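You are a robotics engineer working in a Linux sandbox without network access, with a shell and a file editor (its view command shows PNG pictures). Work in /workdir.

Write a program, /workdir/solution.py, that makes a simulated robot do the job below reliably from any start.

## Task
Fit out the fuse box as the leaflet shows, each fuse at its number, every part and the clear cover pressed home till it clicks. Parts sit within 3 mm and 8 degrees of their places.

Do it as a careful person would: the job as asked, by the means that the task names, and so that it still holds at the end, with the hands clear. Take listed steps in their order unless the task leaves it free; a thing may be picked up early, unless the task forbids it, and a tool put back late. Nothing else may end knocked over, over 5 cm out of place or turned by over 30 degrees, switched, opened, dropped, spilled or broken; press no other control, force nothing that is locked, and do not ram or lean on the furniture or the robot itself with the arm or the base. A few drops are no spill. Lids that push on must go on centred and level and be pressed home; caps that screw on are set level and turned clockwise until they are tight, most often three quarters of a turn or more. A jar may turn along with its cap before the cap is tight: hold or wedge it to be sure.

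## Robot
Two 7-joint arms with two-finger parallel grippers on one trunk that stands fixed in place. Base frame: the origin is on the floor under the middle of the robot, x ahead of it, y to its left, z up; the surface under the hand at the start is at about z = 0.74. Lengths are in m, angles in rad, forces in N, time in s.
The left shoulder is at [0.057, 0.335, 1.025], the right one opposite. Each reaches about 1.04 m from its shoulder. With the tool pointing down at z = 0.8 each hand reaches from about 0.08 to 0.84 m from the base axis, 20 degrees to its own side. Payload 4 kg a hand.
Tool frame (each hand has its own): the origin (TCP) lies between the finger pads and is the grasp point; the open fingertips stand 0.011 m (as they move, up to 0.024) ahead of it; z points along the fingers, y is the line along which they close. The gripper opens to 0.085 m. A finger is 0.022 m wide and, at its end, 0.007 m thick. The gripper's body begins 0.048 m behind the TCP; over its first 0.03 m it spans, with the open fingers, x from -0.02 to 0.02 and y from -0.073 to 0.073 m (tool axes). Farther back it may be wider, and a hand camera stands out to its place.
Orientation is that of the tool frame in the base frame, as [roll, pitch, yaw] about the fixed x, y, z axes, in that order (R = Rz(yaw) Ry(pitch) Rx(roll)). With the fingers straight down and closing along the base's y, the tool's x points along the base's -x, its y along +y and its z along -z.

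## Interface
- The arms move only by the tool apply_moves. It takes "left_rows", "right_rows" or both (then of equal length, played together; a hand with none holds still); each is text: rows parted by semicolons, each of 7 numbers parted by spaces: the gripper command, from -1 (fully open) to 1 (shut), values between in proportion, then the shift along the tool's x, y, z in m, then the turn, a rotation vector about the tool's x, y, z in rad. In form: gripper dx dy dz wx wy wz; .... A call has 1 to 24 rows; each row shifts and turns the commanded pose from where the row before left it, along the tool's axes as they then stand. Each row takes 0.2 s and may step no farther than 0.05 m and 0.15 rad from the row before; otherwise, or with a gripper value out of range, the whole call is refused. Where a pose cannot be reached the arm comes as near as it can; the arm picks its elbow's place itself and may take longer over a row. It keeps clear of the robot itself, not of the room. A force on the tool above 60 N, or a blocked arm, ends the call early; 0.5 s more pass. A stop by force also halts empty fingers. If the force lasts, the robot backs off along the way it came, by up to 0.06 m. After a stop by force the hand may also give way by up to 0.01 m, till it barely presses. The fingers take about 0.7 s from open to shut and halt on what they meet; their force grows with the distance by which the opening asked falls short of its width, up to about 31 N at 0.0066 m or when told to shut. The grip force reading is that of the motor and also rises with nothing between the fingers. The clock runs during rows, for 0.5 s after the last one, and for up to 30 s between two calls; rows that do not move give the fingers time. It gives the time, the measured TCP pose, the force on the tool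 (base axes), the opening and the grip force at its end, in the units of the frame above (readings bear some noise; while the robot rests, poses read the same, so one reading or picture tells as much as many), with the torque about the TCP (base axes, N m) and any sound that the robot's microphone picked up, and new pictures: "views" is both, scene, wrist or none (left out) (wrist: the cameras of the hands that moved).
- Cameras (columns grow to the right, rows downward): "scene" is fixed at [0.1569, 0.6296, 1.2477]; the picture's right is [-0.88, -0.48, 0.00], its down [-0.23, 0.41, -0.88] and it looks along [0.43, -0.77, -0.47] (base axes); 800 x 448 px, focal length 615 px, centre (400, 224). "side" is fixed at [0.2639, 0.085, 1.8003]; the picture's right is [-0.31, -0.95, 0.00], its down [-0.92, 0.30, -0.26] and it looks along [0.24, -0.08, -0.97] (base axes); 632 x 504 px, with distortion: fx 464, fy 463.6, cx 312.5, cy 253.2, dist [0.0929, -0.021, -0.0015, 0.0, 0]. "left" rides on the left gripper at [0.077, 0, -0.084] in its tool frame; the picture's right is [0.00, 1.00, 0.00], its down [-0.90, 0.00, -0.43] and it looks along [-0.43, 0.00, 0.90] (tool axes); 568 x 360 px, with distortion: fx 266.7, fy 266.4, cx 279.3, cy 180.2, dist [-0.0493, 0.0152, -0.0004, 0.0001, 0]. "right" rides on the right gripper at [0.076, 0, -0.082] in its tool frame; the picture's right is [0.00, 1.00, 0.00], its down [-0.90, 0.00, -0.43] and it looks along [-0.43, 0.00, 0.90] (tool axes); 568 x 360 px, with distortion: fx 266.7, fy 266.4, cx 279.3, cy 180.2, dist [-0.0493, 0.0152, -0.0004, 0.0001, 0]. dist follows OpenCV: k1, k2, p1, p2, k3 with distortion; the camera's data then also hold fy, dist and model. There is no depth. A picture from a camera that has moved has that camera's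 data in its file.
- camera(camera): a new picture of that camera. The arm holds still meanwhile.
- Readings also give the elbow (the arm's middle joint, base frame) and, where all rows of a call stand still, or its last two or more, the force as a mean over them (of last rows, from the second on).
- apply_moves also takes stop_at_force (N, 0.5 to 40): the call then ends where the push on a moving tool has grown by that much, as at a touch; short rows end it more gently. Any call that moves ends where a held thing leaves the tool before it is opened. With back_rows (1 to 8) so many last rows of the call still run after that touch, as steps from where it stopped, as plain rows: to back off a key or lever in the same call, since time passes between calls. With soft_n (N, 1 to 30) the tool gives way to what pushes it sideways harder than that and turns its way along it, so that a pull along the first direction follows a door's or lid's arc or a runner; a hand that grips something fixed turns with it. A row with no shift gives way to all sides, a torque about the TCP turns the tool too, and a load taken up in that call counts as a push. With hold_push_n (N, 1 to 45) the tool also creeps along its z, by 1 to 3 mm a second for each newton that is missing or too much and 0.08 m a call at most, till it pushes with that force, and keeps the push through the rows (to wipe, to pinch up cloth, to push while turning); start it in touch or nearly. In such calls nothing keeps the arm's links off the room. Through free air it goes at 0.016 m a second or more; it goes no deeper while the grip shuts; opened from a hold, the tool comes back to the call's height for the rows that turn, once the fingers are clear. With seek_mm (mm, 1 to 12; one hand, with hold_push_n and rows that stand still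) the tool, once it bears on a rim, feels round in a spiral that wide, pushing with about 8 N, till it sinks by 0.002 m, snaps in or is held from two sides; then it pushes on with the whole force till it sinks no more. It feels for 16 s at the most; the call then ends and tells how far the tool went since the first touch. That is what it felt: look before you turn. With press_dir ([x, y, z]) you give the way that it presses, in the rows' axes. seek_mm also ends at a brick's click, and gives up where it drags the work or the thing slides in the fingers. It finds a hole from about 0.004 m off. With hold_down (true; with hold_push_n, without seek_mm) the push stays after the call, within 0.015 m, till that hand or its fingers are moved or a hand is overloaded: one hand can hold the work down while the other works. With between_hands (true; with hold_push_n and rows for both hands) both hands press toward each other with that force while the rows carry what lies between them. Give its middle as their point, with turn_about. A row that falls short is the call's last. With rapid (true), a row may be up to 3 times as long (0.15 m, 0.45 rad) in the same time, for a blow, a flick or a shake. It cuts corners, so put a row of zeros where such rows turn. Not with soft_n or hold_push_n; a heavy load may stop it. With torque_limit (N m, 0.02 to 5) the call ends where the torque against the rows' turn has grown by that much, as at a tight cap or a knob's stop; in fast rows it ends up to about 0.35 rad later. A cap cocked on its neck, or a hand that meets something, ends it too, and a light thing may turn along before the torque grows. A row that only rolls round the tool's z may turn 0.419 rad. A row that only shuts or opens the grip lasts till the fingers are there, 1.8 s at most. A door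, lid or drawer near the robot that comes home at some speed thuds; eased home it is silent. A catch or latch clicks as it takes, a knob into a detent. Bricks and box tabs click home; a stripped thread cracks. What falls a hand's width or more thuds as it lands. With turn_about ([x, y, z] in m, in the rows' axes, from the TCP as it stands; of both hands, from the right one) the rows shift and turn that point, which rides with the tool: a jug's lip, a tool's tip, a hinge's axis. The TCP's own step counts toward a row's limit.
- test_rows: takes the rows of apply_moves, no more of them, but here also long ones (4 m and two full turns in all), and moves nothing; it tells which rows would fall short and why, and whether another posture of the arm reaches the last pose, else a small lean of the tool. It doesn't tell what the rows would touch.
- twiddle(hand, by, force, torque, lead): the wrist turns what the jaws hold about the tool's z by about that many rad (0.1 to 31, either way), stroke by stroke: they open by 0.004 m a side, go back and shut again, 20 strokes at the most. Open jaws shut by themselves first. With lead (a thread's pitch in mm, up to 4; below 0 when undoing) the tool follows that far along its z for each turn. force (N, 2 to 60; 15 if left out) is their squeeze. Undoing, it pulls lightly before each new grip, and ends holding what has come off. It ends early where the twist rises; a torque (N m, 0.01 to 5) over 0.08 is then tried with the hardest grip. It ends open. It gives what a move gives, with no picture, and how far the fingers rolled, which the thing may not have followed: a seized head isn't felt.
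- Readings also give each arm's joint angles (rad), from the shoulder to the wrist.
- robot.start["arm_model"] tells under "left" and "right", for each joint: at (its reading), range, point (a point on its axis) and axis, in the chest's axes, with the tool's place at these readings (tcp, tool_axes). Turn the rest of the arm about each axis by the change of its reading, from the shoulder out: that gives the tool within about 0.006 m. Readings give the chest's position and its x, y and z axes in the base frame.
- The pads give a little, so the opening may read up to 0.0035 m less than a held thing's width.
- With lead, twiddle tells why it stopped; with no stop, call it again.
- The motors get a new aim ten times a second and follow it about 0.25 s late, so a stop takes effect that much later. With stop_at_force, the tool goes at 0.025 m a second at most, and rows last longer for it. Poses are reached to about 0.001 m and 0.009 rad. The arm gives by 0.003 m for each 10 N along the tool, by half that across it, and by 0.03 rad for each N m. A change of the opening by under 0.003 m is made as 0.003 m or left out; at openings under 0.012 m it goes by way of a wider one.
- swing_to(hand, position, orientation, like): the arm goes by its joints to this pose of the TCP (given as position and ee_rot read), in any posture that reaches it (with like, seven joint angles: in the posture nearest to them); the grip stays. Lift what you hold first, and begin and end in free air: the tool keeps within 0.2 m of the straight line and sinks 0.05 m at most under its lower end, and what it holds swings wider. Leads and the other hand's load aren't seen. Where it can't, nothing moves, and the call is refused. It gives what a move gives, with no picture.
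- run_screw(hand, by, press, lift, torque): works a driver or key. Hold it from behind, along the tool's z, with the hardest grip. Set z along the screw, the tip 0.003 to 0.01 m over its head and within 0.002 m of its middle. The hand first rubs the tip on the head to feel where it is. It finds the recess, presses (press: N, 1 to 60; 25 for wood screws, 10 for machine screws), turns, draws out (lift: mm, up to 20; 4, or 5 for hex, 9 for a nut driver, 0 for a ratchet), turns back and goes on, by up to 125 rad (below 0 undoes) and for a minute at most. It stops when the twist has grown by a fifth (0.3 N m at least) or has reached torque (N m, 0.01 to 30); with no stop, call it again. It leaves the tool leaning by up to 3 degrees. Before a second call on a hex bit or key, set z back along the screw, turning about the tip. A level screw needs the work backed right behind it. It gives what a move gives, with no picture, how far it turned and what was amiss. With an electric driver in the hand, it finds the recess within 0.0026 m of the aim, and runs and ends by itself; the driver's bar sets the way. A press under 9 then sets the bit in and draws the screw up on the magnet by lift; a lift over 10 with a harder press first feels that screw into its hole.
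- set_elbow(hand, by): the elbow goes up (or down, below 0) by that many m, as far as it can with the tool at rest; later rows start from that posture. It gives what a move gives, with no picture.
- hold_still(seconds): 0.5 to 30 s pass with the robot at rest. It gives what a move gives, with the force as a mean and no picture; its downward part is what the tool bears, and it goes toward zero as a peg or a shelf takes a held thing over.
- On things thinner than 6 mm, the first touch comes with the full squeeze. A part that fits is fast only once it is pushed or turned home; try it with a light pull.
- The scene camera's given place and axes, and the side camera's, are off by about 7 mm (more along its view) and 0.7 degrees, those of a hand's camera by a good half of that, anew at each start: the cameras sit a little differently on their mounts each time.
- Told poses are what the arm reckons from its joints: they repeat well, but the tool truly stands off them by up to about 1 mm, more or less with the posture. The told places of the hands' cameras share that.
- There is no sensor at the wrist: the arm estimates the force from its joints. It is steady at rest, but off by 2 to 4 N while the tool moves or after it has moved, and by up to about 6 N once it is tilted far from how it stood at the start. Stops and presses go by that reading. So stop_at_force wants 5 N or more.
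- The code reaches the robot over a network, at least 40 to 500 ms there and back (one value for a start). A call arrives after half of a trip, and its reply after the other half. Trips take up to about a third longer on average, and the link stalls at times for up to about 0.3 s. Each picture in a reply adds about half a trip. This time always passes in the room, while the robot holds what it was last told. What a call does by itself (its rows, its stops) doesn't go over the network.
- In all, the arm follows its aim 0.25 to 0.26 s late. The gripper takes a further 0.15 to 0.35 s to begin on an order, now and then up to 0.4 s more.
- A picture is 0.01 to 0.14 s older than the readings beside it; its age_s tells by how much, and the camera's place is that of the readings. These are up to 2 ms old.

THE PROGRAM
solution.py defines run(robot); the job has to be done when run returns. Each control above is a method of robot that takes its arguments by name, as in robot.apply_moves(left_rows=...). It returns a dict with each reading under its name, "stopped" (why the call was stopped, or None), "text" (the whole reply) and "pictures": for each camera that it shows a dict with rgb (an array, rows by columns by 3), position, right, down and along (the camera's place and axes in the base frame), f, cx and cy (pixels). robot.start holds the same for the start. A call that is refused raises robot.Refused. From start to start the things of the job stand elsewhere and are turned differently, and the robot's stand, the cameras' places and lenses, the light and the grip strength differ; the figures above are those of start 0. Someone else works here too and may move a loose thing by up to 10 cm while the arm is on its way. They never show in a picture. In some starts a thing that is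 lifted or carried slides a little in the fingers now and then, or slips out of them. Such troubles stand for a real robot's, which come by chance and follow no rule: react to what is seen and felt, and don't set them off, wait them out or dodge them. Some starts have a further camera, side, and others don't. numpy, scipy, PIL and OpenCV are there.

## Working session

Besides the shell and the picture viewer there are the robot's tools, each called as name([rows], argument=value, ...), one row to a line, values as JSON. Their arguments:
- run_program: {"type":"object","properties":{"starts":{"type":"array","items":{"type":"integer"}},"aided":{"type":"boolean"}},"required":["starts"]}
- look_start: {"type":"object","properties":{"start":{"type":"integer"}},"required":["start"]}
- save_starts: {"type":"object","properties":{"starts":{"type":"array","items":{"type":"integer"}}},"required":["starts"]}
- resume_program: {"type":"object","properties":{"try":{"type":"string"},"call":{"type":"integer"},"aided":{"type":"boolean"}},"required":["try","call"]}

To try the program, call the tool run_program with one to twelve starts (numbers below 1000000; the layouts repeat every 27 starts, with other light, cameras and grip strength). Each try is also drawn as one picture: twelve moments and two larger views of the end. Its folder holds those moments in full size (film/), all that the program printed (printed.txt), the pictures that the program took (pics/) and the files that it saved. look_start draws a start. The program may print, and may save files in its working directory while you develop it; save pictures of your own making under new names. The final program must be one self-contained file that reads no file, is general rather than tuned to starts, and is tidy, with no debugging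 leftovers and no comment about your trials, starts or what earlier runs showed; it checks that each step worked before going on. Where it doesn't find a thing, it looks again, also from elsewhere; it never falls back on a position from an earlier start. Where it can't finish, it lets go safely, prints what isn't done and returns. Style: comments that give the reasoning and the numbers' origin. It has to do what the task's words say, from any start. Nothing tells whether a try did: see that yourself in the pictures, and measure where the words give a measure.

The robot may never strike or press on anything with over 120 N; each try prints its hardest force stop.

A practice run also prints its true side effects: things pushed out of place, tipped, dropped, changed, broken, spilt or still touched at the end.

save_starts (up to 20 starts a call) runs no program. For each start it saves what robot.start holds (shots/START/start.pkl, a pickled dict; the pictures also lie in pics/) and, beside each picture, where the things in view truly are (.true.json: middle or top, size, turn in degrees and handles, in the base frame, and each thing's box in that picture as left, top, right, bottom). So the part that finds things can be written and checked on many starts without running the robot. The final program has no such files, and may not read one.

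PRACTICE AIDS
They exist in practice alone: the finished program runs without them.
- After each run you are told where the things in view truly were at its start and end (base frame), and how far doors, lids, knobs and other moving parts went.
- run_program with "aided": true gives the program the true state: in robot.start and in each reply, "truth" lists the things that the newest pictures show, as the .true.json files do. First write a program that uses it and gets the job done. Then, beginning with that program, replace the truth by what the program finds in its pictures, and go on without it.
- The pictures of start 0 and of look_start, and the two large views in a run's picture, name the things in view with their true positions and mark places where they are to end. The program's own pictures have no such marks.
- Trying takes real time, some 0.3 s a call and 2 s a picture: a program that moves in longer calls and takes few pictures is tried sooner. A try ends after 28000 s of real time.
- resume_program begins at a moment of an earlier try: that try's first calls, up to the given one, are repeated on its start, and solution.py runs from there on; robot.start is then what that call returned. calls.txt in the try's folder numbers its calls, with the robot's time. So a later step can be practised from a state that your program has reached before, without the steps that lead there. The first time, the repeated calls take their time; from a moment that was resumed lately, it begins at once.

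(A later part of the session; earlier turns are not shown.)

```bash
cd /workdir && ls && wc -l src/*.py dev.py && cat solution.py && cat build.sh
```

```text
__pycache__
ba.py
build.sh
core.py
dev.py
ed.py
explib.py
lg.py
mont.py
old
pics
runs
shots
sm.py
solution.py
src
start0
t1.py
t2.py
t3.py
t4.py
t_cal.py
tmp
tools.py
vis.py
xl.py
   153 src/a_base.py
   242 src/b_hand.py
   218 src/c_see.py
   101 src/d_box.py
   267 src/e_parts.py
   140 src/f_bench.py
   114 src/g_grips.py
   450 src/h_work.py
   145 dev.py
  1830 total
import sys; sys.path.insert(0,'/workdir')
import dev
def run(robot): dev.main(robot)
#!/bin/bash
cd /workdir; cat src/*.py > core.py
```

```bash
cd /workdir && cat src/a_base.py src/b_hand.py
```

```text
import functools
import itertools
import re

import cv2
import numpy as np
from scipy.ndimage import map_coordinates
from scipy.spatial.transform import Rotation

MM = 0.001
DEG = np.pi / 180
X, Y, Z = np.eye(3)


# ---------------------------------------------------------------- geometry

def frame(at=(0, 0, 0), turn=(0, 0, 0)):
    """A 4 x 4 pose from a place and a rotation vector, or many poses from many of them."""
    at, turn = np.broadcast_arrays(np.array(at, float), np.array(turn, float))
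    pose = np.tile(np.eye(4), (*at.shape[:-1], 1, 1))
    pose[..., :3, :3] = Rotation.from_rotvec(turn.reshape(-1, 3).copy()).as_matrix().reshape(*at.shape, 3)
    pose[..., :3, 3] = at
    return pose


def inverse(pose):
    return np.linalg.inv(pose)


def place(pose, points):
    return np.asarray(points) @ pose[:3, :3].T + pose[:3, 3]


def turn_of(pose):
    return Rotation.from_matrix(pose[:3, :3]).as_rotvec()


def shifted(pose, by):
    return frame(by) @ pose


def nudged(pose, step):
    """The pose after a small step in its own axes: three shifts in mm, three turns in mrad."""
    return pose @ frame(step[..., :3] * MM, step[..., 3:] * MM)


def apart(a, b):
    """Distance and angle between two poses."""
    return np.linalg.norm(a[:3, 3] - b[:3, 3]), np.linalg.norm(turn_of(inverse(a) @ b))


def between(a, b, share):
    pose = a @ frame(turn=turn_of(inverse(a) @ b) * share)
    pose[:3, 3] = a[:3, 3] + (b[:3, 3] - a[:3, 3]) * share
    return pose


def unit(vectors):
    return vectors / np.maximum(np.linalg.norm(vectors, axis=-1, keepdims=True), 1e-12)


def grid(*axes):
    """All combinations of the values, one to a row."""
    return np.array(list(itertools.product(*axes)), float)


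def compass(count, first=0.0):
    """So many level directions, evenly all round."""
    angles = first + np.arange(count) * 2 * np.pi / count
    return np.c_[np.cos(angles), np.sin(angles), np.zeros(count)]


class Shape:
    """A set of cuboids: the poses of their middles and their half sizes."""

    def __init__(self, poses=(), halves=()):
        self.poses, self.halves = np.reshape(poses, (-1, 4, 4)), np.reshape(halves, (-1, 3))

    @classmethod
    def spans(cls, *cuboids):
        """From the ranges of x, y and z of each cuboid, in mm."""
        low, high = np.moveaxis(np.sort(cuboids) * MM, -1, 0)
        return cls(frame((low + high) / 2), (high - low) / 2)

    def __add__(self, other):
        return Shape(np.r_[self.poses, other.poses], np.r_[self.halves, other.halves])

    def moved(self, pose):
        """The shape at this pose, or its copies at these poses."""
        poses = np.reshape(pose, (-1, 1, 4, 4))
        return type(self)(poses @ self.poses, np.tile(self.halves, (len(poses), 1)))

    def grown(self, by):
        return type(self)(self.poses, self.halves + by)

    def corners(self):
        local = grid(*[(-1, 1)] * 3) * self.halves[:, None]
        return (local @ self.poses[:, :3, :3].transpose(0, 2, 1) + self.poses[:, None, :3, 3]).reshape(-1, 3)

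    def near(self, point, reach):
        """Those cuboids that come within about that reach of the point."""
        local = ((point - self.poses[:, None, :3, 3]) @ self.poses[:, :3, :3])[:, 0]
        keep = (np.abs(local) < self.halves + reach).all(1)
        return Shape(self.poses[keep], self.halves[keep])

    def depths(self, eye, rays):
        """How far along each ray from the eye each cuboid begins (infinite where the ray misses it)."""
        turns = self.poses[:, :3, :3].transpose(0, 2, 1)
        start = np.float32(turns @ (eye - self.poses[:, :3, 3])[..., None])
        ways = (np.float32(turns).reshape(-1, 3) @ np.float32(rays).T).reshape(len(turns), 3, len(rays))
        enter, leave = self.crossings(start, ways + np.float32(1e-12), np.float32(self.halves[..., None]))
        return np.where((enter < leave) & (leave > 0), enter, np.inf)

    @staticmethod
    def crossings(start, ways, halves):
        middle, half = -start / ways, np.abs(halves / ways)
        return (middle - half).max(1), (middle + half).min(1)

    def hides(self, points, eye):
        """Whether the shape stands between the eye and each point."""
        return (self.depths(eye, points - eye) < 1).any(0)

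    def gaps(self, poses, other, far=0.03):
        """For each pose of this shape its gap to the other, up to far; below 0 where they overlap.
        It is the widest gap along the 15 axes that can part two cuboids."""
        own = self.moved(poses)
        reach, other_reach = ((np.abs(s.poses[:, :3, :3]) @ s.halves[..., None])[..., 0] for s in (own, other))
        offsets = other.poses[:, :3, 3] - own.poses[:, None, :3, 3]
        i, j = np.nonzero((np.abs(offsets) < reach[:, None] + other_reach + far).all(-1))
        back = own.poses[i, :3, :3].transpose(0, 2, 1)
        turn, t = back @ other.poses[j, :3, :3], back @ offsets[i, j][..., None]
        a, b, size = own.halves[i][:, :, None], other.halves[j][:, None], np.abs(turn)
        p, q = [1, 2, 0], [2, 0, 1]
        faces = np.abs(t) - a - (size * b).sum(2, keepdims=True)
        other_faces = np.abs((t * turn).sum(1, keepdims=True)) - b - (size * a).sum(1, keepdims=True)
        edges = (np.abs(t[:, q] * turn[:, p] - t[:, p] * turn[:, q]) - a[:, p] * size[:, q] - a[:, q] * size[:, p]
                 - b[..., p] * size[..., q] - b[..., q] * size[..., p])
        edges = np.where(size < 0.999, edges / np.sqrt(np.maximum(1 - turn ** 2, 1e-6)), -np.inf)
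        gaps = np.full(len(own.poses) // len(self.poses), far)
        np.minimum.at(gaps, i // len(self.poses), np.maximum(np.maximum(faces, other_faces), edges).max((1, 2)))
        return gaps


class Can(Shape):
    """Cylinders round the z axes of the cuboids. Only rays tell them from cuboids."""

    @staticmethod
    def crossings(start, ways, halves):
        enter, leave = Shape.crossings(start[:, 2:], ways[:, 2:], halves[:, 2:])
        speed = (ways[:, :2] ** 2).sum(1)
        middle = -(start[:, :2] * ways[:, :2]).sum(1) / speed
        half = np.sqrt(np.maximum(middle ** 2 - ((start[:, :2] ** 2).sum(1) - halves[:, 0] ** 2) / speed, 0))
        return np.maximum(enter, middle - half), np.minimum(leave, middle + half)


# ---------------------------------------------------------------- the robot

FULL_OPENING = 0.085
ROW_SHIFT, ROW_TURN = 0.048, 0.148      # just inside the limits of one row
WRIST_TO_TCP, ARM_REACH = 0.3095, (0.30, 0.722)      # from the arm model; the reach is shoulder to wrist
CAMERA = frame((0.0765, 0, -0.083), -Y * 25.5 * DEG)     # in the tool frame; its z is the line of sight
PAD_HALF_WIDTH = 0.011
NO_PART = 2 * MM        # no part is this thin, wherever it is held
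# Pressing down, the arm gives by 0.6 mm for each newton, and also yields away from its shoulder by
# 0.27 of that. A push that is steered as much toward the shoulder puts no side load on the part.
GIVE, STEER = 0.6 * MM, 0.27


def pointing_down(at, yaw=0.0, lean=0.0):
    """A tool pose. Yaw 0 has the camera on the robot's side; a lean above 0 tips the hand toward
    its camera, so that the camera sinks."""
    return frame(at, Z * yaw) @ frame(turn=Y * (np.pi - lean))


def looking_at(target, distance, yaw, lean):
    """The tool pose whose camera has the target in the middle of its picture."""
    tool = pointing_down((0, 0, 0), yaw, lean)
    return shifted(tool, target - place(tool @ CAMERA, Z * distance))


def tip_reach(opening):
    """How far the fingertips stand ahead of the TCP. Each finger rides on a 57.5 mm link, which
    gives the 11 mm (open) and 24 mm (shut) of the data sheet."""
    return np.sqrt(0.0575 ** 2 - (opening / 2 - 0.0056) ** 2) - 0.033


def finger_shape(opening, narrowest=None):
    """The room that the fingers take between two openings, measured in pictures from the other hand."""
    narrowest = opening if narrowest is None else narrowest
    inner, outer, tip = narrowest / 2 / MM, opening / 2 / MM, tip_reach(narrowest) / MM
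    links = [(11, 0, 7.5, -38, 0), (8, 7, 13, -38, -5), (14, 0, 14, -55, -28), (18, 0, 34, -65, -40)]
    return Shape.spans(*[((-x, x), (side * (inner + y0), side * (outer + y1)), (tip + z0, tip + z1))
                         for x, y0, y1, z0, z1 in links for side in (-1, 1)],
                       *[((-20, 20), (side * inner, side * 75), (-95, tip - 62)) for side in (-1, 1)])


HAND_BODY = Shape.spans(((-20, 20), (-42, 42), (-100, -48)),        # palm
                        ((-38, 38), (-38, 38), (-310, -98)),        # wrist
                        ((-57, -30), (-18, 18), (-120, -79)),       # plug
                        ((38, 82), (-46, 46), (-163, -138)),        # the arm's own sensor head
                        ((61, 99), (-20, 20), (-117, -83)))         # camera


def sweep(a, b, long_way=False):
    """Poses a row apart from a to b: the TCP goes straight while the tool tips over and rolls."""
    axis = np.cross(a[:3, 2], b[:3, 2])
    tip = unit(axis) * np.arctan2(np.linalg.norm(axis), a[:3, 2] @ b[:3, 2])
    roll = turn_of(inverse(frame(turn=tip) @ a) @ b)[2]
    roll -= long_way * np.copysign(2 * np.pi, roll)
    count = int(max(np.hypot(roll, np.linalg.norm(tip)) / ROW_TURN, apart(a, b)[0] / ROW_SHIFT) * 1.01) + 1
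    shares = np.arange(1, count + 1)[:, None] / count
    poses = frame(turn=tip * shares) @ a @ frame(turn=Z * roll * shares)
    poses[:, :3, 3] = a[:3, 3] + (b[:3, 3] - a[:3, 3]) * shares
    return list(poses)


class Setback(Exception):
    """A step did not work out and has to start over. Where a part was lost, its kind and place are given."""

    def __init__(self, message, lost=None):
        super().__init__(message)
        self.lost = lost


class Hand:
    """One arm with its gripper and camera."""

    def __init__(self, robot, name):
        self.robot, self.name = robot, name
        self.side = 1 if name == "left" else -1
        self.shoulder = np.array([0.057, 0.335 * self.side, 1.025])
        self.rest = pointing_down((0.42, 0.5 * self.side, 1.0), -135 * DEG)      # clear of the other arm's work
        self.easy = [0.4 * -self.side, 0.35, 0, 1.7, 0, 1.1, 0]     # elbow up, each joint far from its stops
        self.bias = np.zeros(3)         # by how much this arm's reckoning differs from the right one's
        self.mount = np.zeros(6)        # the camera's true pose against its told one
        self.asked = FULL_OPENING
        self.kind, self.held = None, None       # what it holds, and the pose of that in the tool frame
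        self.taken_at = None            # the tool's pose when it took hold of that
        self.clicked = False            # a catch was heard to take, and not heard to let go since
        self.lead = np.zeros(3)         # how far a push has left the commanded pose ahead of the true one
        self.read(robot.start)

    def read(self, reply):
        self.reply = reply
        self.pose = frame(reply[self.name + "_position"] - self.bias,
                          Rotation.from_euler("xyz", reply[self.name + "_ee_rot"]).as_rotvec())
        self.opening, self.elbow = reply[self.name + "_gripper_width"], reply[self.name + "_elbow"][2]
        for sound in re.findall(r"snap|pop", " ".join(re.findall(r"heard:.*", reply["text"]))):
            self.clicked = sound == "snap"

    def order(self, control, **arguments):
        """Calls one of the robot's controls, and sees whether the hand still holds what it held."""
        try:
            self.read(getattr(self.robot, control)(**arguments))
        except self.robot.Refused as refusal:
            raise Setback(f"the {self.name} arm refused: {refusal}") from refusal
        if self.kind and (self.opening < NO_PART or "left the tool" in str(self.reply["stopped"])):
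            lost, self.kind, self.held = (self.kind, self.pose[:3, 3]), None, None
            raise Setback("it slipped out of the fingers", lost)

    def shape(self):
        if self.kind:
            return finger_shape(self.opening) + HAND_BODY + self.kind.shape.moved(self.held)
        return finger_shape(max(self.opening, self.asked), min(self.opening, self.asked)) + HAND_BODY

    def in_reach(self, poses, margin=0.0):
        span = np.linalg.norm(poses[..., :3, 3] - poses[..., :3, 2] * WRIST_TO_TCP - self.shoulder, axis=-1)
        return (ARM_REACH[0] + margin < span) & (span < ARM_REACH[1] - margin)

    def rows(self, poses):
        """The rows that lead from the measured pose through these poses."""
        grip = np.clip(1 - 2 * self.asked / FULL_OPENING, -1, 1)
        steps = inverse(np.array([self.pose, *poses[:-1]])) @ poses
        return [" ".join(f"{value:.6f}" for value in (grip, *step[:3, 3], *turn_of(step))) for step in steps]

    def move(self, *goals, opening=None, step=ROW_SHIFT, **options):
        """Goes through the goals in straight lines. Gives False where a touch that was asked for ended it."""
        self.asked = self.asked if opening is None else min(opening, FULL_OPENING)
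        poses = [self.pose]
        for goal in goals or [self.pose]:
            last = poses[-1]
            count = int(max(np.divide(apart(last, goal), (step, ROW_TURN)))) + 1
            poses += [between(last, goal, (k + 1) / count) for k in range(count)]
        rows = self.rows(poses[1:])
        for first in range(0, len(rows), 24):
            self.order("apply_moves", **{self.name + "_rows": "; ".join(rows[first:first + 24])}, **options)
            if self.reply["stopped"]:
                self.lead = np.zeros(3)
                if not options:
                    raise Setback(f"the {self.name} arm stopped: {self.reply['stopped']}")
                return False
        return True

    def rise(self, by):
        """Goes straight up. After a push, the commanded pose first comes back to the true one."""
        eased, self.lead = shifted(self.pose, -self.lead), np.zeros(3)
        self.move(eased, shifted(eased, Z * by))

    def let_go(self, rise):
        self.kind = self.held = None
        self.move(opening=self.opening + 2 * 4 * MM)
        self.rise(rise)

    def draw_up(self, by):
        """Lifts what it holds. A part that is wedged in is rocked and pulled, as hard as the grip bears."""
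        bottom = self.pose[2, 3]
        if not self.move(shifted(self.pose, Z * 0.012), stop_at_force=14):
            for force in (20, 28, 35):
                rocking = [self.pose @ frame(X * MM * aside) for aside in (3, 6, 3, -3, -6, -3) * 2]
                self.move(*rocking, self.pose, hold_push_n=force, press_dir=self.pose[2, :3].tolist())
                if self.pose[2, 3] > bottom + 0.012:
                    break
            else:
                self.let_go(by)
                raise Setback("it is wedged in")
        self.rise(max(0, bottom + by - self.pose[2, 3]))

    def touch_down(self, tool, *on_the_way, farther=5 * MM):
        """Sinks to the pose and a little farther, till the fingertips or what they hold meet something:
        a touch gives the height more exactly than the arm's reckoning does. Gives whether it got that low."""
        for _ in range(3):      # friction in the joints may pass for a touch
            self.move(*on_the_way, shifted(tool, -Z * farther), step=2 * MM, stop_at_force=6)
            if self.pose[2, 3] < tool[2, 3] + 2 * MM:
                break
        return self.pose[2, 3] < tool[2, 3] + 3.5 * MM

    def push(self, force, *goals, steer=STEER):
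        """Presses down with this force, on the spot or along the goals."""
        way = unit(-Z + steer * unit((self.shoulder - self.pose[:3, 3]) * (1, 1, 0)))
        self.lead = way * force * GIVE
        self.move(*(goals or [self.pose] * 6), step=2.5 * MM, hold_push_n=force,
                  press_dir=(way @ self.pose[:3, :3]).tolist())

    def can_follow(self, path):
        """Asks the robot whether its joints allow the path."""
        picks = np.unique(np.linspace(0, len(path) - 1, 24).round().astype(int))
        rows = "; ".join(self.rows([path[k] for k in picks]))
        return "every row is in reach" in self.robot.test_rows(**{self.name + "_rows": rows})["text"]

    def paths(self, goal, obstacles):
        """Ways to the goal that clear the obstacles, for either way of rolling the lowest one."""
        shape = self.shape()
        # The arm lags and cuts corners, so it gets 20 mm of room wherever its ends have as much.
        room = shape.gaps([self.pose, goal], obstacles, 0.021).min() - MM
        for long_way in (False, True):
            for height in (0, 0.83, 0.87, 0.93, 1.0):
                up, over = (shifted(pose, Z * max(0, height - pose[2, 3])) for pose in (self.pose, goal))
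                rise = sweep(self.pose, up) if height > self.pose[2, 3] else []
                sink = sweep(over, goal) if height > goal[2, 3] else []
                path = rise + sweep(up, over, long_way) + sink
                if shape.gaps(path, obstacles, 0.021).min() >= room:
                    yield path
                    break

    def follow(self, path):
        """Goes along the path with the elbow kept up: left to itself, the arm may swing it down onto the
        table, which it meets at a height of 0.86 m. Gives False where the joints don't allow that."""
        while True:
            if self.elbow < 1.15:
                self.order("set_elbow", hand=self.name, by=0.3)
            rows = int((self.elbow - 0.88) / 0.045)     # a row takes the elbow down by no more than that
            if rows < 2 or not path:
                return rows >= 2
            self.move(*path[:rows])
            path = path[rows:]

    def reach(self, goal, obstacles, then=()):
        """Takes the first clear path that the joints allow, with the poses that are to follow it.
        Gives whether the hand arrived."""
        if not self.in_reach(np.array([goal, *then])).all():
            return False
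        path = next((path for path in self.paths(goal, obstacles) if self.can_follow([*path, *then])), None)
        if path is not None and not self.follow(path):
            self.untwist()
        return path is not None and self.at(goal)

    def at(self, goal):
        distance, angle = apart(self.pose, goal)
        return distance < 0.012 and angle < 0.06

    def untwist(self):
        """Swings to its resting place in an easy posture, from a height that clears all on the table."""
        if not self.at(self.rest):
            self.move(shifted(self.pose, (-0.05, 0, max(0, 0.97 - self.pose[2, 3]))))
        self.order("swing_to", hand=self.name, position=self.rest[:3, 3].tolist(), like=self.easy,
                   orientation=Rotation.from_matrix(self.rest[:3, :3]).as_euler("xyz").tolist())

    def park(self, obstacles):
        """Goes to its resting place, and untwists the arm where that has wound itself up."""
        there = self.at(self.rest) or self.reach(self.rest, obstacles)
        if not there or np.abs(np.subtract(self.reply[self.name + "_joint angles"], self.easy)).max() > 1.2:
            self.untwist()

    def look(self):
        return View(self.robot.camera(camera=self.name)["pictures"][self.name], self)
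```

```bash
cd /workdir && cat src/c_see.py src/d_box.py
```

```text
# ---------------------------------------------------------------- pictures

# Each material as a line from shade to glint in log(R/G), log(B/G) and log brightness, all taken
# against the table's wood in the same picture, which cancels the camera's colour cast.
MATERIALS = {
    "wood": [(0.03, -0.03, -0.9), (0, 0, -0.3), (-0.06, 0.09, -0.3), (0, 0, 0), (0.02, -0.07, 0.25), (-0.03, 0, 0.65)],
    "black": [(-0.02, 0.08, -1.9), (-0.09, 0.17, -1.35), (-0.23, 0.38, -1.6), (-0.23, 0.38, -0.5)],
    "grey": [(-0.16, 0.25, -0.38), (-0.2, 0.3, -0.3), (-0.23, 0.35, 0.25)],
    "white": [(-0.22, 0.33, 0.45), (-0.22, 0.35, 1.1)],
    "green": [(-1.3, -0.55, -0.9), (-0.9, -0.25, -0.2), (-0.5, 0.1, 0.4)],
    "blue": [(-1.1, 1.05, -0.7), (-0.8, 1.0, -0.1), (-0.38, 0.65, 0.6)],
    "purple": [(0.3, 0.9, -0.7), (0.38, 1.2, 0.1), (0, 0.66, 0.55)],
    "red": [(1.3, 0.25, -0.7), (0.9, 0.36, -0.15), (0.15, 0.36, 0.45)],
    "brown": [(0.27, -0.14, -0.7), (0.22, -0.04, -0.3), (0.14, 0.14, 0)],
    "orange": [(0.32, -0.75, -0.3), (0.24, -0.4, 0.15), (0.15, -0.1, 0.4), (0, 0.2, 0.67)],
    "yellow": [(-0.1, -1.8, -0.5), (-0.11, -1.1, 0.15), (-0.13, -0.35, 0.6), (-0.16, -0.1, 0.8)]}
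NEUTRAL = dict(black=1, grey=1, white=1)
METAL = NEUTRAL | dict(wood=0.25)       # bright pins often mirror the wood


class View:
    """A picture from a hand's camera, with the lens and the pose that belong to it."""

    def __init__(self, picture, hand):
        self.rgb = np.uint8(picture["rgb"])
        self.size = np.array(self.rgb.shape[1::-1])
        self.focal = np.array([picture["f"], picture.get("fy", picture["f"])])
        self.centre = np.array([picture["cx"], picture["cy"]])
        self.dist = np.array(picture.get("dist", np.zeros(5)), float)
        axes = np.transpose([picture["right"], picture["down"], picture["along"]])
        self.told = frame(picture["position"] - hand.bias, Rotation.from_matrix(axes).as_rotvec())
        self.hand, self.tool = hand, hand.pose
        self.fingers = finger_shape(hand.opening).grown(0.7 * MM).moved(hand.pose)
        self.slack = np.zeros(6)    # how far the arm truly stood off its told pose

    @property
    def pose(self):
        return nudged(nudged(self.told, self.hand.mount), self.slack)

    @property
    def eye(self):
        return self.pose[:3, 3]

    def pixels(self, points):
        local = place(inverse(self.pose), points)
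        # Points behind the camera or far out of view are kept out of the picture.
        flat = np.clip(local[..., :2] / np.maximum(local[..., 2:], 1e-6), -2, 2)
        x, y = flat[..., 0], flat[..., 1]
        k1, k2, p1, p2, k3 = self.dist
        r2 = x * x + y * y
        swell = 1 + r2 * (k1 + r2 * (k2 + r2 * k3))
        bent = np.stack([x * swell + 2 * p1 * x * y + p2 * (r2 + 2 * x * x),
                         y * swell + 2 * p2 * x * y + p1 * (r2 + 2 * y * y)], -1)
        return bent * self.focal + self.centre

    def rays(self, pixels):
        flat = (np.reshape(pixels, (-1, 1, 2)) - self.centre) / self.focal
        flat = cv2.undistortPoints(flat, np.eye(3), self.dist).reshape(-1, 2)
        return np.c_[flat, np.ones(len(flat))] @ self.pose[:3, :3].T

    def on_level(self, pixels, z):
        """Where the rays of these pixels meet the level plane at height z."""
        rays = self.rays(pixels)
        return self.eye + rays * ((z - self.eye[2]) / np.minimum(rays[:, 2:], -1e-3))

    def sees(self, points, screen=Shape(), border=6):
        """Whether each point is in the picture and hidden neither by this hand nor by the screen."""
        pixels = self.pixels(points)
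        inside = ((pixels > border) & (pixels < self.size - 1 - border)).all(-1)
        return inside & ~(self.fingers + screen).hides(points, self.eye)

    def faces(self, point):
        """Whether the point is in the picture, near and seen from above: within 0.5 m and 55 degrees."""
        ray, pixel = self.eye - point, self.pixels(point)
        return ((pixel > 8) & (pixel < self.size - 8)).all() and np.linalg.norm(ray) < min(0.5, ray[2] / 0.57)

    def rating(self, point):
        """Less is better: the point's distance, and more for each of its neighbours that is out of sight."""
        return np.linalg.norm(self.eye - point) + (~self.sees(point + grid(*[(-0.015, 0.015)] * 2, [0]))).sum() * 0.1

    def colours(self, pixels):
        rows, columns = pixels[..., 1], pixels[..., 0]
        return np.stack([map_coordinates(self.rgb[..., k], [rows, columns], float, order=1, mode="nearest")
                         for k in range(3)], -1)

    def plan(self, image, pose, xs, ys):
        """An image as it falls on the x-y plane of a pose: a row for each x, a column for each y."""
        points = np.stack(np.meshgrid(xs, ys, 0, indexing="ij"), -1)[:, :, 0]
        return cv2.remap(image, np.float32(self.pixels(place(pose, points))), None, cv2.INTER_LINEAR,
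                         borderMode=cv2.BORDER_REPLICATE)

    def materials(self):
        """For each material, how likely each pixel shows it, from 0 to 255."""
        red, green, blue = np.moveaxis(np.log(cv2.GaussianBlur(np.float32(self.rgb), (0, 0), 0.6) + 3), -1, 0)
        tones = np.stack([red - green, blue - green, (red + green + blue) / 3], -1).reshape(-1, 3)
        wood = np.float32([0.24, -0.38, 4.45])      # as an uncast camera shows it
        like_wood = (np.abs(tones - wood) < (0.14, 0.18, 0.6)).all(1)
        wood = np.median(tones[like_wood], 0) if like_wood.mean() > 0.03 else wood
        weights = np.float32([1, 0.75, 0.3])        # shading changes brightness most and red least
        tones, gaps = (tones - wood) * weights, []
        for knots in MATERIALS.values():
            knots, gap = np.float32(knots) * weights, np.inf
            for a, b in zip(knots, knots[1:]):
                off = tones - a
                share = np.clip(off @ (b - a) / ((b - a) @ (b - a)), 0, 1)
                off -= share[:, None] * (b - a)
                gap = np.minimum(gap, np.einsum("ij,ij->i", off, off))
            gaps.append(np.sqrt(gap))
        likes = np.exp((np.min(gaps, 0) - gaps) / 0.03)
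        return dict(zip(MATERIALS, np.uint8(255 * likes / likes.sum(0)).reshape(-1, *red.shape)))

    def shows(self, colours):
        """How well each pixel suits these materials, each of which has a weight up to 1."""
        return sum(self.materials[name] * np.float32(weight / 255) for name, weight in colours.items())


class Edges:
    """Points on a model's edges, each with the edge's direction, the way out of the model, and
    whether it is brighter (1) or darker (-1) inside than outside (0: not known)."""

    def __init__(self, table):
        self.table = np.reshape(table, (-1, 10))
        self.points, self.along, self.out = self.table[:, :3], self.table[:, 3:6], self.table[:, 6:9]
        self.sign = self.table[:, 9]

    @staticmethod
    def line(a, b, out, sign=0, pitch=1.5 * MM):
        # The last 0.8 mm at each end are left out, since the blur rounds the corners.
        length = np.linalg.norm(b - a)
        count = int(np.clip((length - 1.6 * MM) / pitch + 1, 1, 24))
        along = (b - a) / length
        steps = ((np.arange(count) + 0.5) / count - 0.5) * max(length - 1.6 * MM, 0)
        return [np.r_[(a + b) / 2 + along * step, along, out, sign] for step in steps]

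    @classmethod
    def rim(cls, x, y, z, half_x, half_y, sign):
        """A level rectangle, in mm."""
        middle, rows = np.array([x, y, z]) * MM, []
        for out, reach, along in ((X, half_x, Y * half_y), (Y, half_y, X * half_x)):
            for side in (-1, 1):
                at = middle + side * out * reach * MM
                rows += cls.line(at - along * MM, at + along * MM, side * out, sign, 3 * MM)
        return rows

    def only(self, keep):
        return Edges(self.table[keep])

    def in_picture(self, view, pose):
        """Pixel and outward normal of each point."""
        pixels, ahead, outside = view.pixels(place(pose, [self.points, self.points + self.along * MM,
                                                          self.points + self.out * MM]))
        normals = unit(ahead - pixels)[:, ::-1] * (-1, 1)
        return pixels, normals * np.where(((outside - pixels) * normals).sum(1) < 0, -1, 1)[:, None]


def steps_across(view, pixels, normals, sign, offsets):
    """How sharply the colour changes across each edge point, at these offsets (pixels) from it."""
    spots = pixels[:, None] + normals[:, None] * offsets[:, None]
    across = normals[:, None] * 0.75
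    along = across[..., ::-1] * (-1, 1)
    change = sum(view.colours(spots - across + k * along) - view.colours(spots + across + k * along)
                 for k in (-1, 0, 1)) / 3
    grey = change.mean(-1)
    # Hue counts double where the sign isn't known: shadows change the brightness alone.
    either = np.sqrt(grey ** 2 + 4 * change.var(-1))
    return np.where(sign[:, None] == 0, either, grey * sign[:, None])


def snap(view, pose, edges, reach):
    """Moves each edge point to the sharpest step within reach (pixels). Gives the points, the
    pixels found, their normals and a weight that is 0 where no step shows."""
    pixels, normals = edges.in_picture(view, pose)
    offsets = np.arange(-reach, reach + 0.01, 0.25)
    steps = steps_across(view, pixels, normals, edges.sign, offsets)
    steps = cv2.GaussianBlur(steps, (9, 1), 2, borderType=cv2.BORDER_REPLICATE) if len(steps) else steps
    peaks = (steps[:, 1:-1] >= steps[:, :-2]) & (steps[:, 1:-1] > steps[:, 2:])
    liked = peaks * steps[:, 1:-1] * np.exp(-0.5 * (offsets[1:-1] / reach) ** 2)
    best, rows = liked.argmax(1) + 1, np.arange(len(steps))
    before, top, after = (steps[rows, best + k] for k in (-1, 0, 1))
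    fine = np.clip(0.5 * (before - after) / np.minimum(before - 2 * top + after, -1e-6), -1, 1)
    weight = np.clip((top - 2) / 8, 0, 1) * (liked.max(1) > 0)      # grain is about 2 grey levels
    return edges.points, pixels + normals * (offsets[best] + 0.25 * fine)[:, None], normals, weight


def adjust(sightings, unknowns, spreads, reaches):
    """Fits the unknowns (arrays, changed in place) to the edges in the pictures.

    sightings() lists (view, function that gives the model's pose, edges). Each unknown is drawn
    toward 0 by its spread. Gives, for each sighting, the share of its edge points that fit."""
    spreads = np.concatenate(spreads).astype(float)
    slots = [(array, k) for array in unknowns for k in range(len(array))]
    for reach in reaches:
        found = [(view, pose, snap(view, pose(), edges, reach)) for view, pose, edges in sightings()]
        weight = np.concatenate([marks[3] for _, _, marks in found])

        def misses():
            return np.concatenate([((view.pixels(place(pose(), points)) - pixels) * normals).sum(1)
                                   for view, pose, (points, pixels, normals, _) in found])

        miss, slope = misses(), []
        for array, k in slots:
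            array[k] += 0.01
            slope.append((misses() - miss) / 0.01)
            array[k] -= 0.01
        slope, now, step = np.transpose(slope), np.concatenate(unknowns), np.zeros(len(slots))
        for width in reach / np.array([2, 3, 4, 5]):
            # Neighbouring points err together, so each counts as good to one pixel only.
            trust = weight / (1 + ((miss + slope @ step) / width) ** 2)
            step = -np.linalg.solve(slope.T @ (slope * trust[:, None]) + np.diag(spreads ** -2),
                                    slope.T @ (trust * miss) + now / spreads ** 2)
        for (array, k), change in zip(slots, step):
            array[k] += change
    good = (np.abs(misses()) < 0.7) & (weight > 0.2)
    ends = np.cumsum([len(marks[3]) for _, _, marks in found])
    return [part.mean() if len(part) else 0.0 for part in np.split(good, ends[:-1])]


# ---------------------------------------------------------------- the fuse box

# Sizes in mm, measured in close pictures. The box's frame has its origin in the middle of the top
# of the fuse block, x toward the relays and y toward the 30 A end.
TABLE, BOX_HEIGHT = 0.74, 31 * MM
SLACK = [0.4, 0.4, 0.4, 1, 1, 1]
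FUSE_SLOTS = [(0, 56 - 16 * k, 0) for k in range(8)]
RELAY_SOCKETS = [(68, 56 - 36 * k, 6) for k in range(4)]
FLASHER_SLOT, IGNITER_SOCKET, DIODE_SLOT = (68, -94, 2), (36, -146, 5), (0, -98, 0)
PLATE = Shape.spans(((-39, 111), (-192, 108), (-31, -21)))
# Each socket: the middle of its top, and the half sizes of its outside and of its hole.
SOCKETS = ([((0, 0, 0), (12.35, 64.35), None)] + [(at, None, (8.5, 1.7)) for at in FUSE_SLOTS]
           + [(at, (14.65, 10.9), (12.0, 8.35)) for at in RELAY_SOCKETS]
           + [(FLASHER_SLOT, (15.35, 15.35), (9.9, 1.65)), (IGNITER_SOCKET, (21.3, 12.3), (15.9, 7.3)),
              (DIODE_SLOT, (12.35, 8.3), (8.5, 1.7))])
BOX_EDGES = Edges([row for at, *halves in SOCKETS for half, sign in zip(halves, (1, -1)) if half
                   for row in Edges.rim(*at, *half, sign)])


def spot_box(view, near=None):
    """How well the box's pattern of grey sockets on black shows in the picture, and at what pose."""
    pitch = 1.5
    xs, ys = np.arange(-16, 90, pitch), np.arange(-165, 75, pitch)
    pattern = np.zeros((len(xs), len(ys)), np.float32)
    for (x, y, _), *halves in SOCKETS:
        for half, shade in zip(halves, (1, 0)):
            if half:
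                pattern[np.ix_(np.abs(xs - x) < half[0], np.abs(ys - y) < half[1])] = shade
    if near is None:
        near, margin, yaws = frame(view.on_level(view.centre, TABLE + BOX_HEIGHT)[0]), 180, np.arange(-12, 13, 3)
    else:
        margin, yaws = 36, (-1.5, 0, 1.5)
    rows, columns = (np.arange(span[0] - margin, span[-1] + margin, pitch) * MM for span in (xs, ys))
    finds = []
    # Several heights are tried, since the camera may sit 15 mm off along its line of sight.
    for yaw, rise in grid(yaws, np.arange(-16, 25, 8)):
        plane = near @ frame(Z * rise * MM, Z * yaw * DEG)
        grey = np.log(view.plan(np.float32(view.rgb.min(-1)), plane, rows, columns) + 8)
        _, match, _, (column, row) = cv2.minMaxLoc(cv2.matchTemplate(grey, pattern, cv2.TM_CCOEFF_NORMED))
        finds.append((match, plane @ frame(np.array([row * pitch - margin, column * pitch - margin, -3]) * MM)))
    return max(finds, key=lambda find: find[0])


def box_edges(view, pose, screen=Shape()):
    return BOX_EDGES.only(view.sees(place(pose, BOX_EDGES.points), screen))


def calibrate(hand, views, rough):
    """Finds the box's pose and the camera's true place on the hand from views all round the box.
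    Gives the box's pose, or None where too few views fitted."""
    step, good = np.zeros(6), []
    for view in views:
        # Each view is first made to fit by itself; what all have in common then goes to the mount.
        error = inverse(view.pose) @ rough @ inverse(spot_box(view, rough)[1]) @ view.pose
        view.slack[:] = np.r_[error[:3, 3], turn_of(error)] / MM
        share, = adjust(lambda: [(view, lambda: rough, box_edges(view, rough))], [view.slack], [[30] * 6],
                        (5, 4, 3, 2, 1.5))
        if share > 0.6:
            good.append(view)
    if len(good) < 4:
        return None
    adjust(lambda: [(view, lambda: nudged(rough, step), box_edges(view, rough)) for view in good],
           [hand.mount, step, *[view.slack for view in good]],
           [[5, 5, 8, 10, 10, 10], [30, 30, 1, 1, 1, 50], *[SLACK] * len(good)], (1.5, 1.5, 1.5))
    return nudged(rough, step)


def rod(a, b, radius):
    """A round rod from a to b, in mm, as two crossed bars."""
    a, b = np.array([a, b]) * MM
    along = unit(b - a)
    across, pose = unit(np.cross(Z, along)), frame((a + b) / 2)
    pose[:3, :3] = np.transpose([along, across, np.cross(along, across)])
    half = np.linalg.norm(b - a) / 2 + 3 * MM
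    return Shape([pose] * 2, [(half, radius * MM, radius * MM / 2), (half, radius * MM / 2, radius * MM)])


# What is bolted down round the box: four wooden racks (x, half width, y from and to, top), their
# feet and bolts, and the cable.
RACK_SPANS = [(-19, 16, 168, 328, -17), (81, 16, 168, 328, -17), (-19, 18, -452, -272, -16), (81, 22, -452, -272, -13.5)]
RACKS = Shape.spans(*[((x - half, x + half), (a - foot, b + foot), (-31, -27.5 if foot else top))
                      for x, half, a, b, top in RACK_SPANS for foot in (0, 20)])
BOLTS = Shape.spans(*[((x - 6, x + 6), (y - 6, y + 6), (-31, -23))
                      for x, _, a, b, _ in RACK_SPANS for y in (a - 10, b + 10)],
                    *[((x - 6, x + 6), (y - 6, y + 6), (-21, -16.5)) for x in (-28, 100) for y in (-181, 97)])
CABLE_PATH = [(67, -164, -14), (67, -198, -14), (80, -209, -17), (100, -217, -23), (139, -217, -24)]
GROMMET = Shape.spans(((-13.5, 13.5), (-5.6, 5.6), (0, 4))).moved(
    frame(np.array([139, -217, -31]) * MM, np.outer((0, 45, 90, 135), Z * DEG)))      # a disc, as an octagon
CABLE = sum((rod(a, b, 6.5) for a, b in zip(CABLE_PATH, CABLE_PATH[1:])), GROMMET)
CASE = Shape.spans(((-32, 104), (-164, 80), (-21, -8)))
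BLOCKS = Shape.spans(*[((x - half[0], x + half[0]), (y - half[1], y + half[1]), (-8, z))
                       for (x, y, z), half, _ in SOCKETS if half])
TABLE_TOP = Shape.spans(((-400, 600), (-900, 900), (-90, -31)))
HARDWARE = PLATE + CASE + BLOCKS + BOLTS + CABLE
# The colours that the box itself shows: the case, what is on it, and the plate's rim round it.
LABELS = Shape.spans(*[((x - 4, x + 4), ys, (-9, -8)) for x, ys in ((-23, (-111, 62)), (45, (-106, 71)), (4, (-155, -137)))])
RIM = Shape.spans(*[(xs, (-192, 108), (-31, -21)) for xs in ((-39, -32), (104, 111))],
                  *[((-39, 111), ys, (-31, -21)) for ys in ((-192, -164), (80, 108))])
BOX_LOOKS = [(CASE, ["black"]), (BLOCKS + LABELS + BOLTS + CABLE, NEUTRAL), (RIM, ["blue", "black", "grey"])]
```

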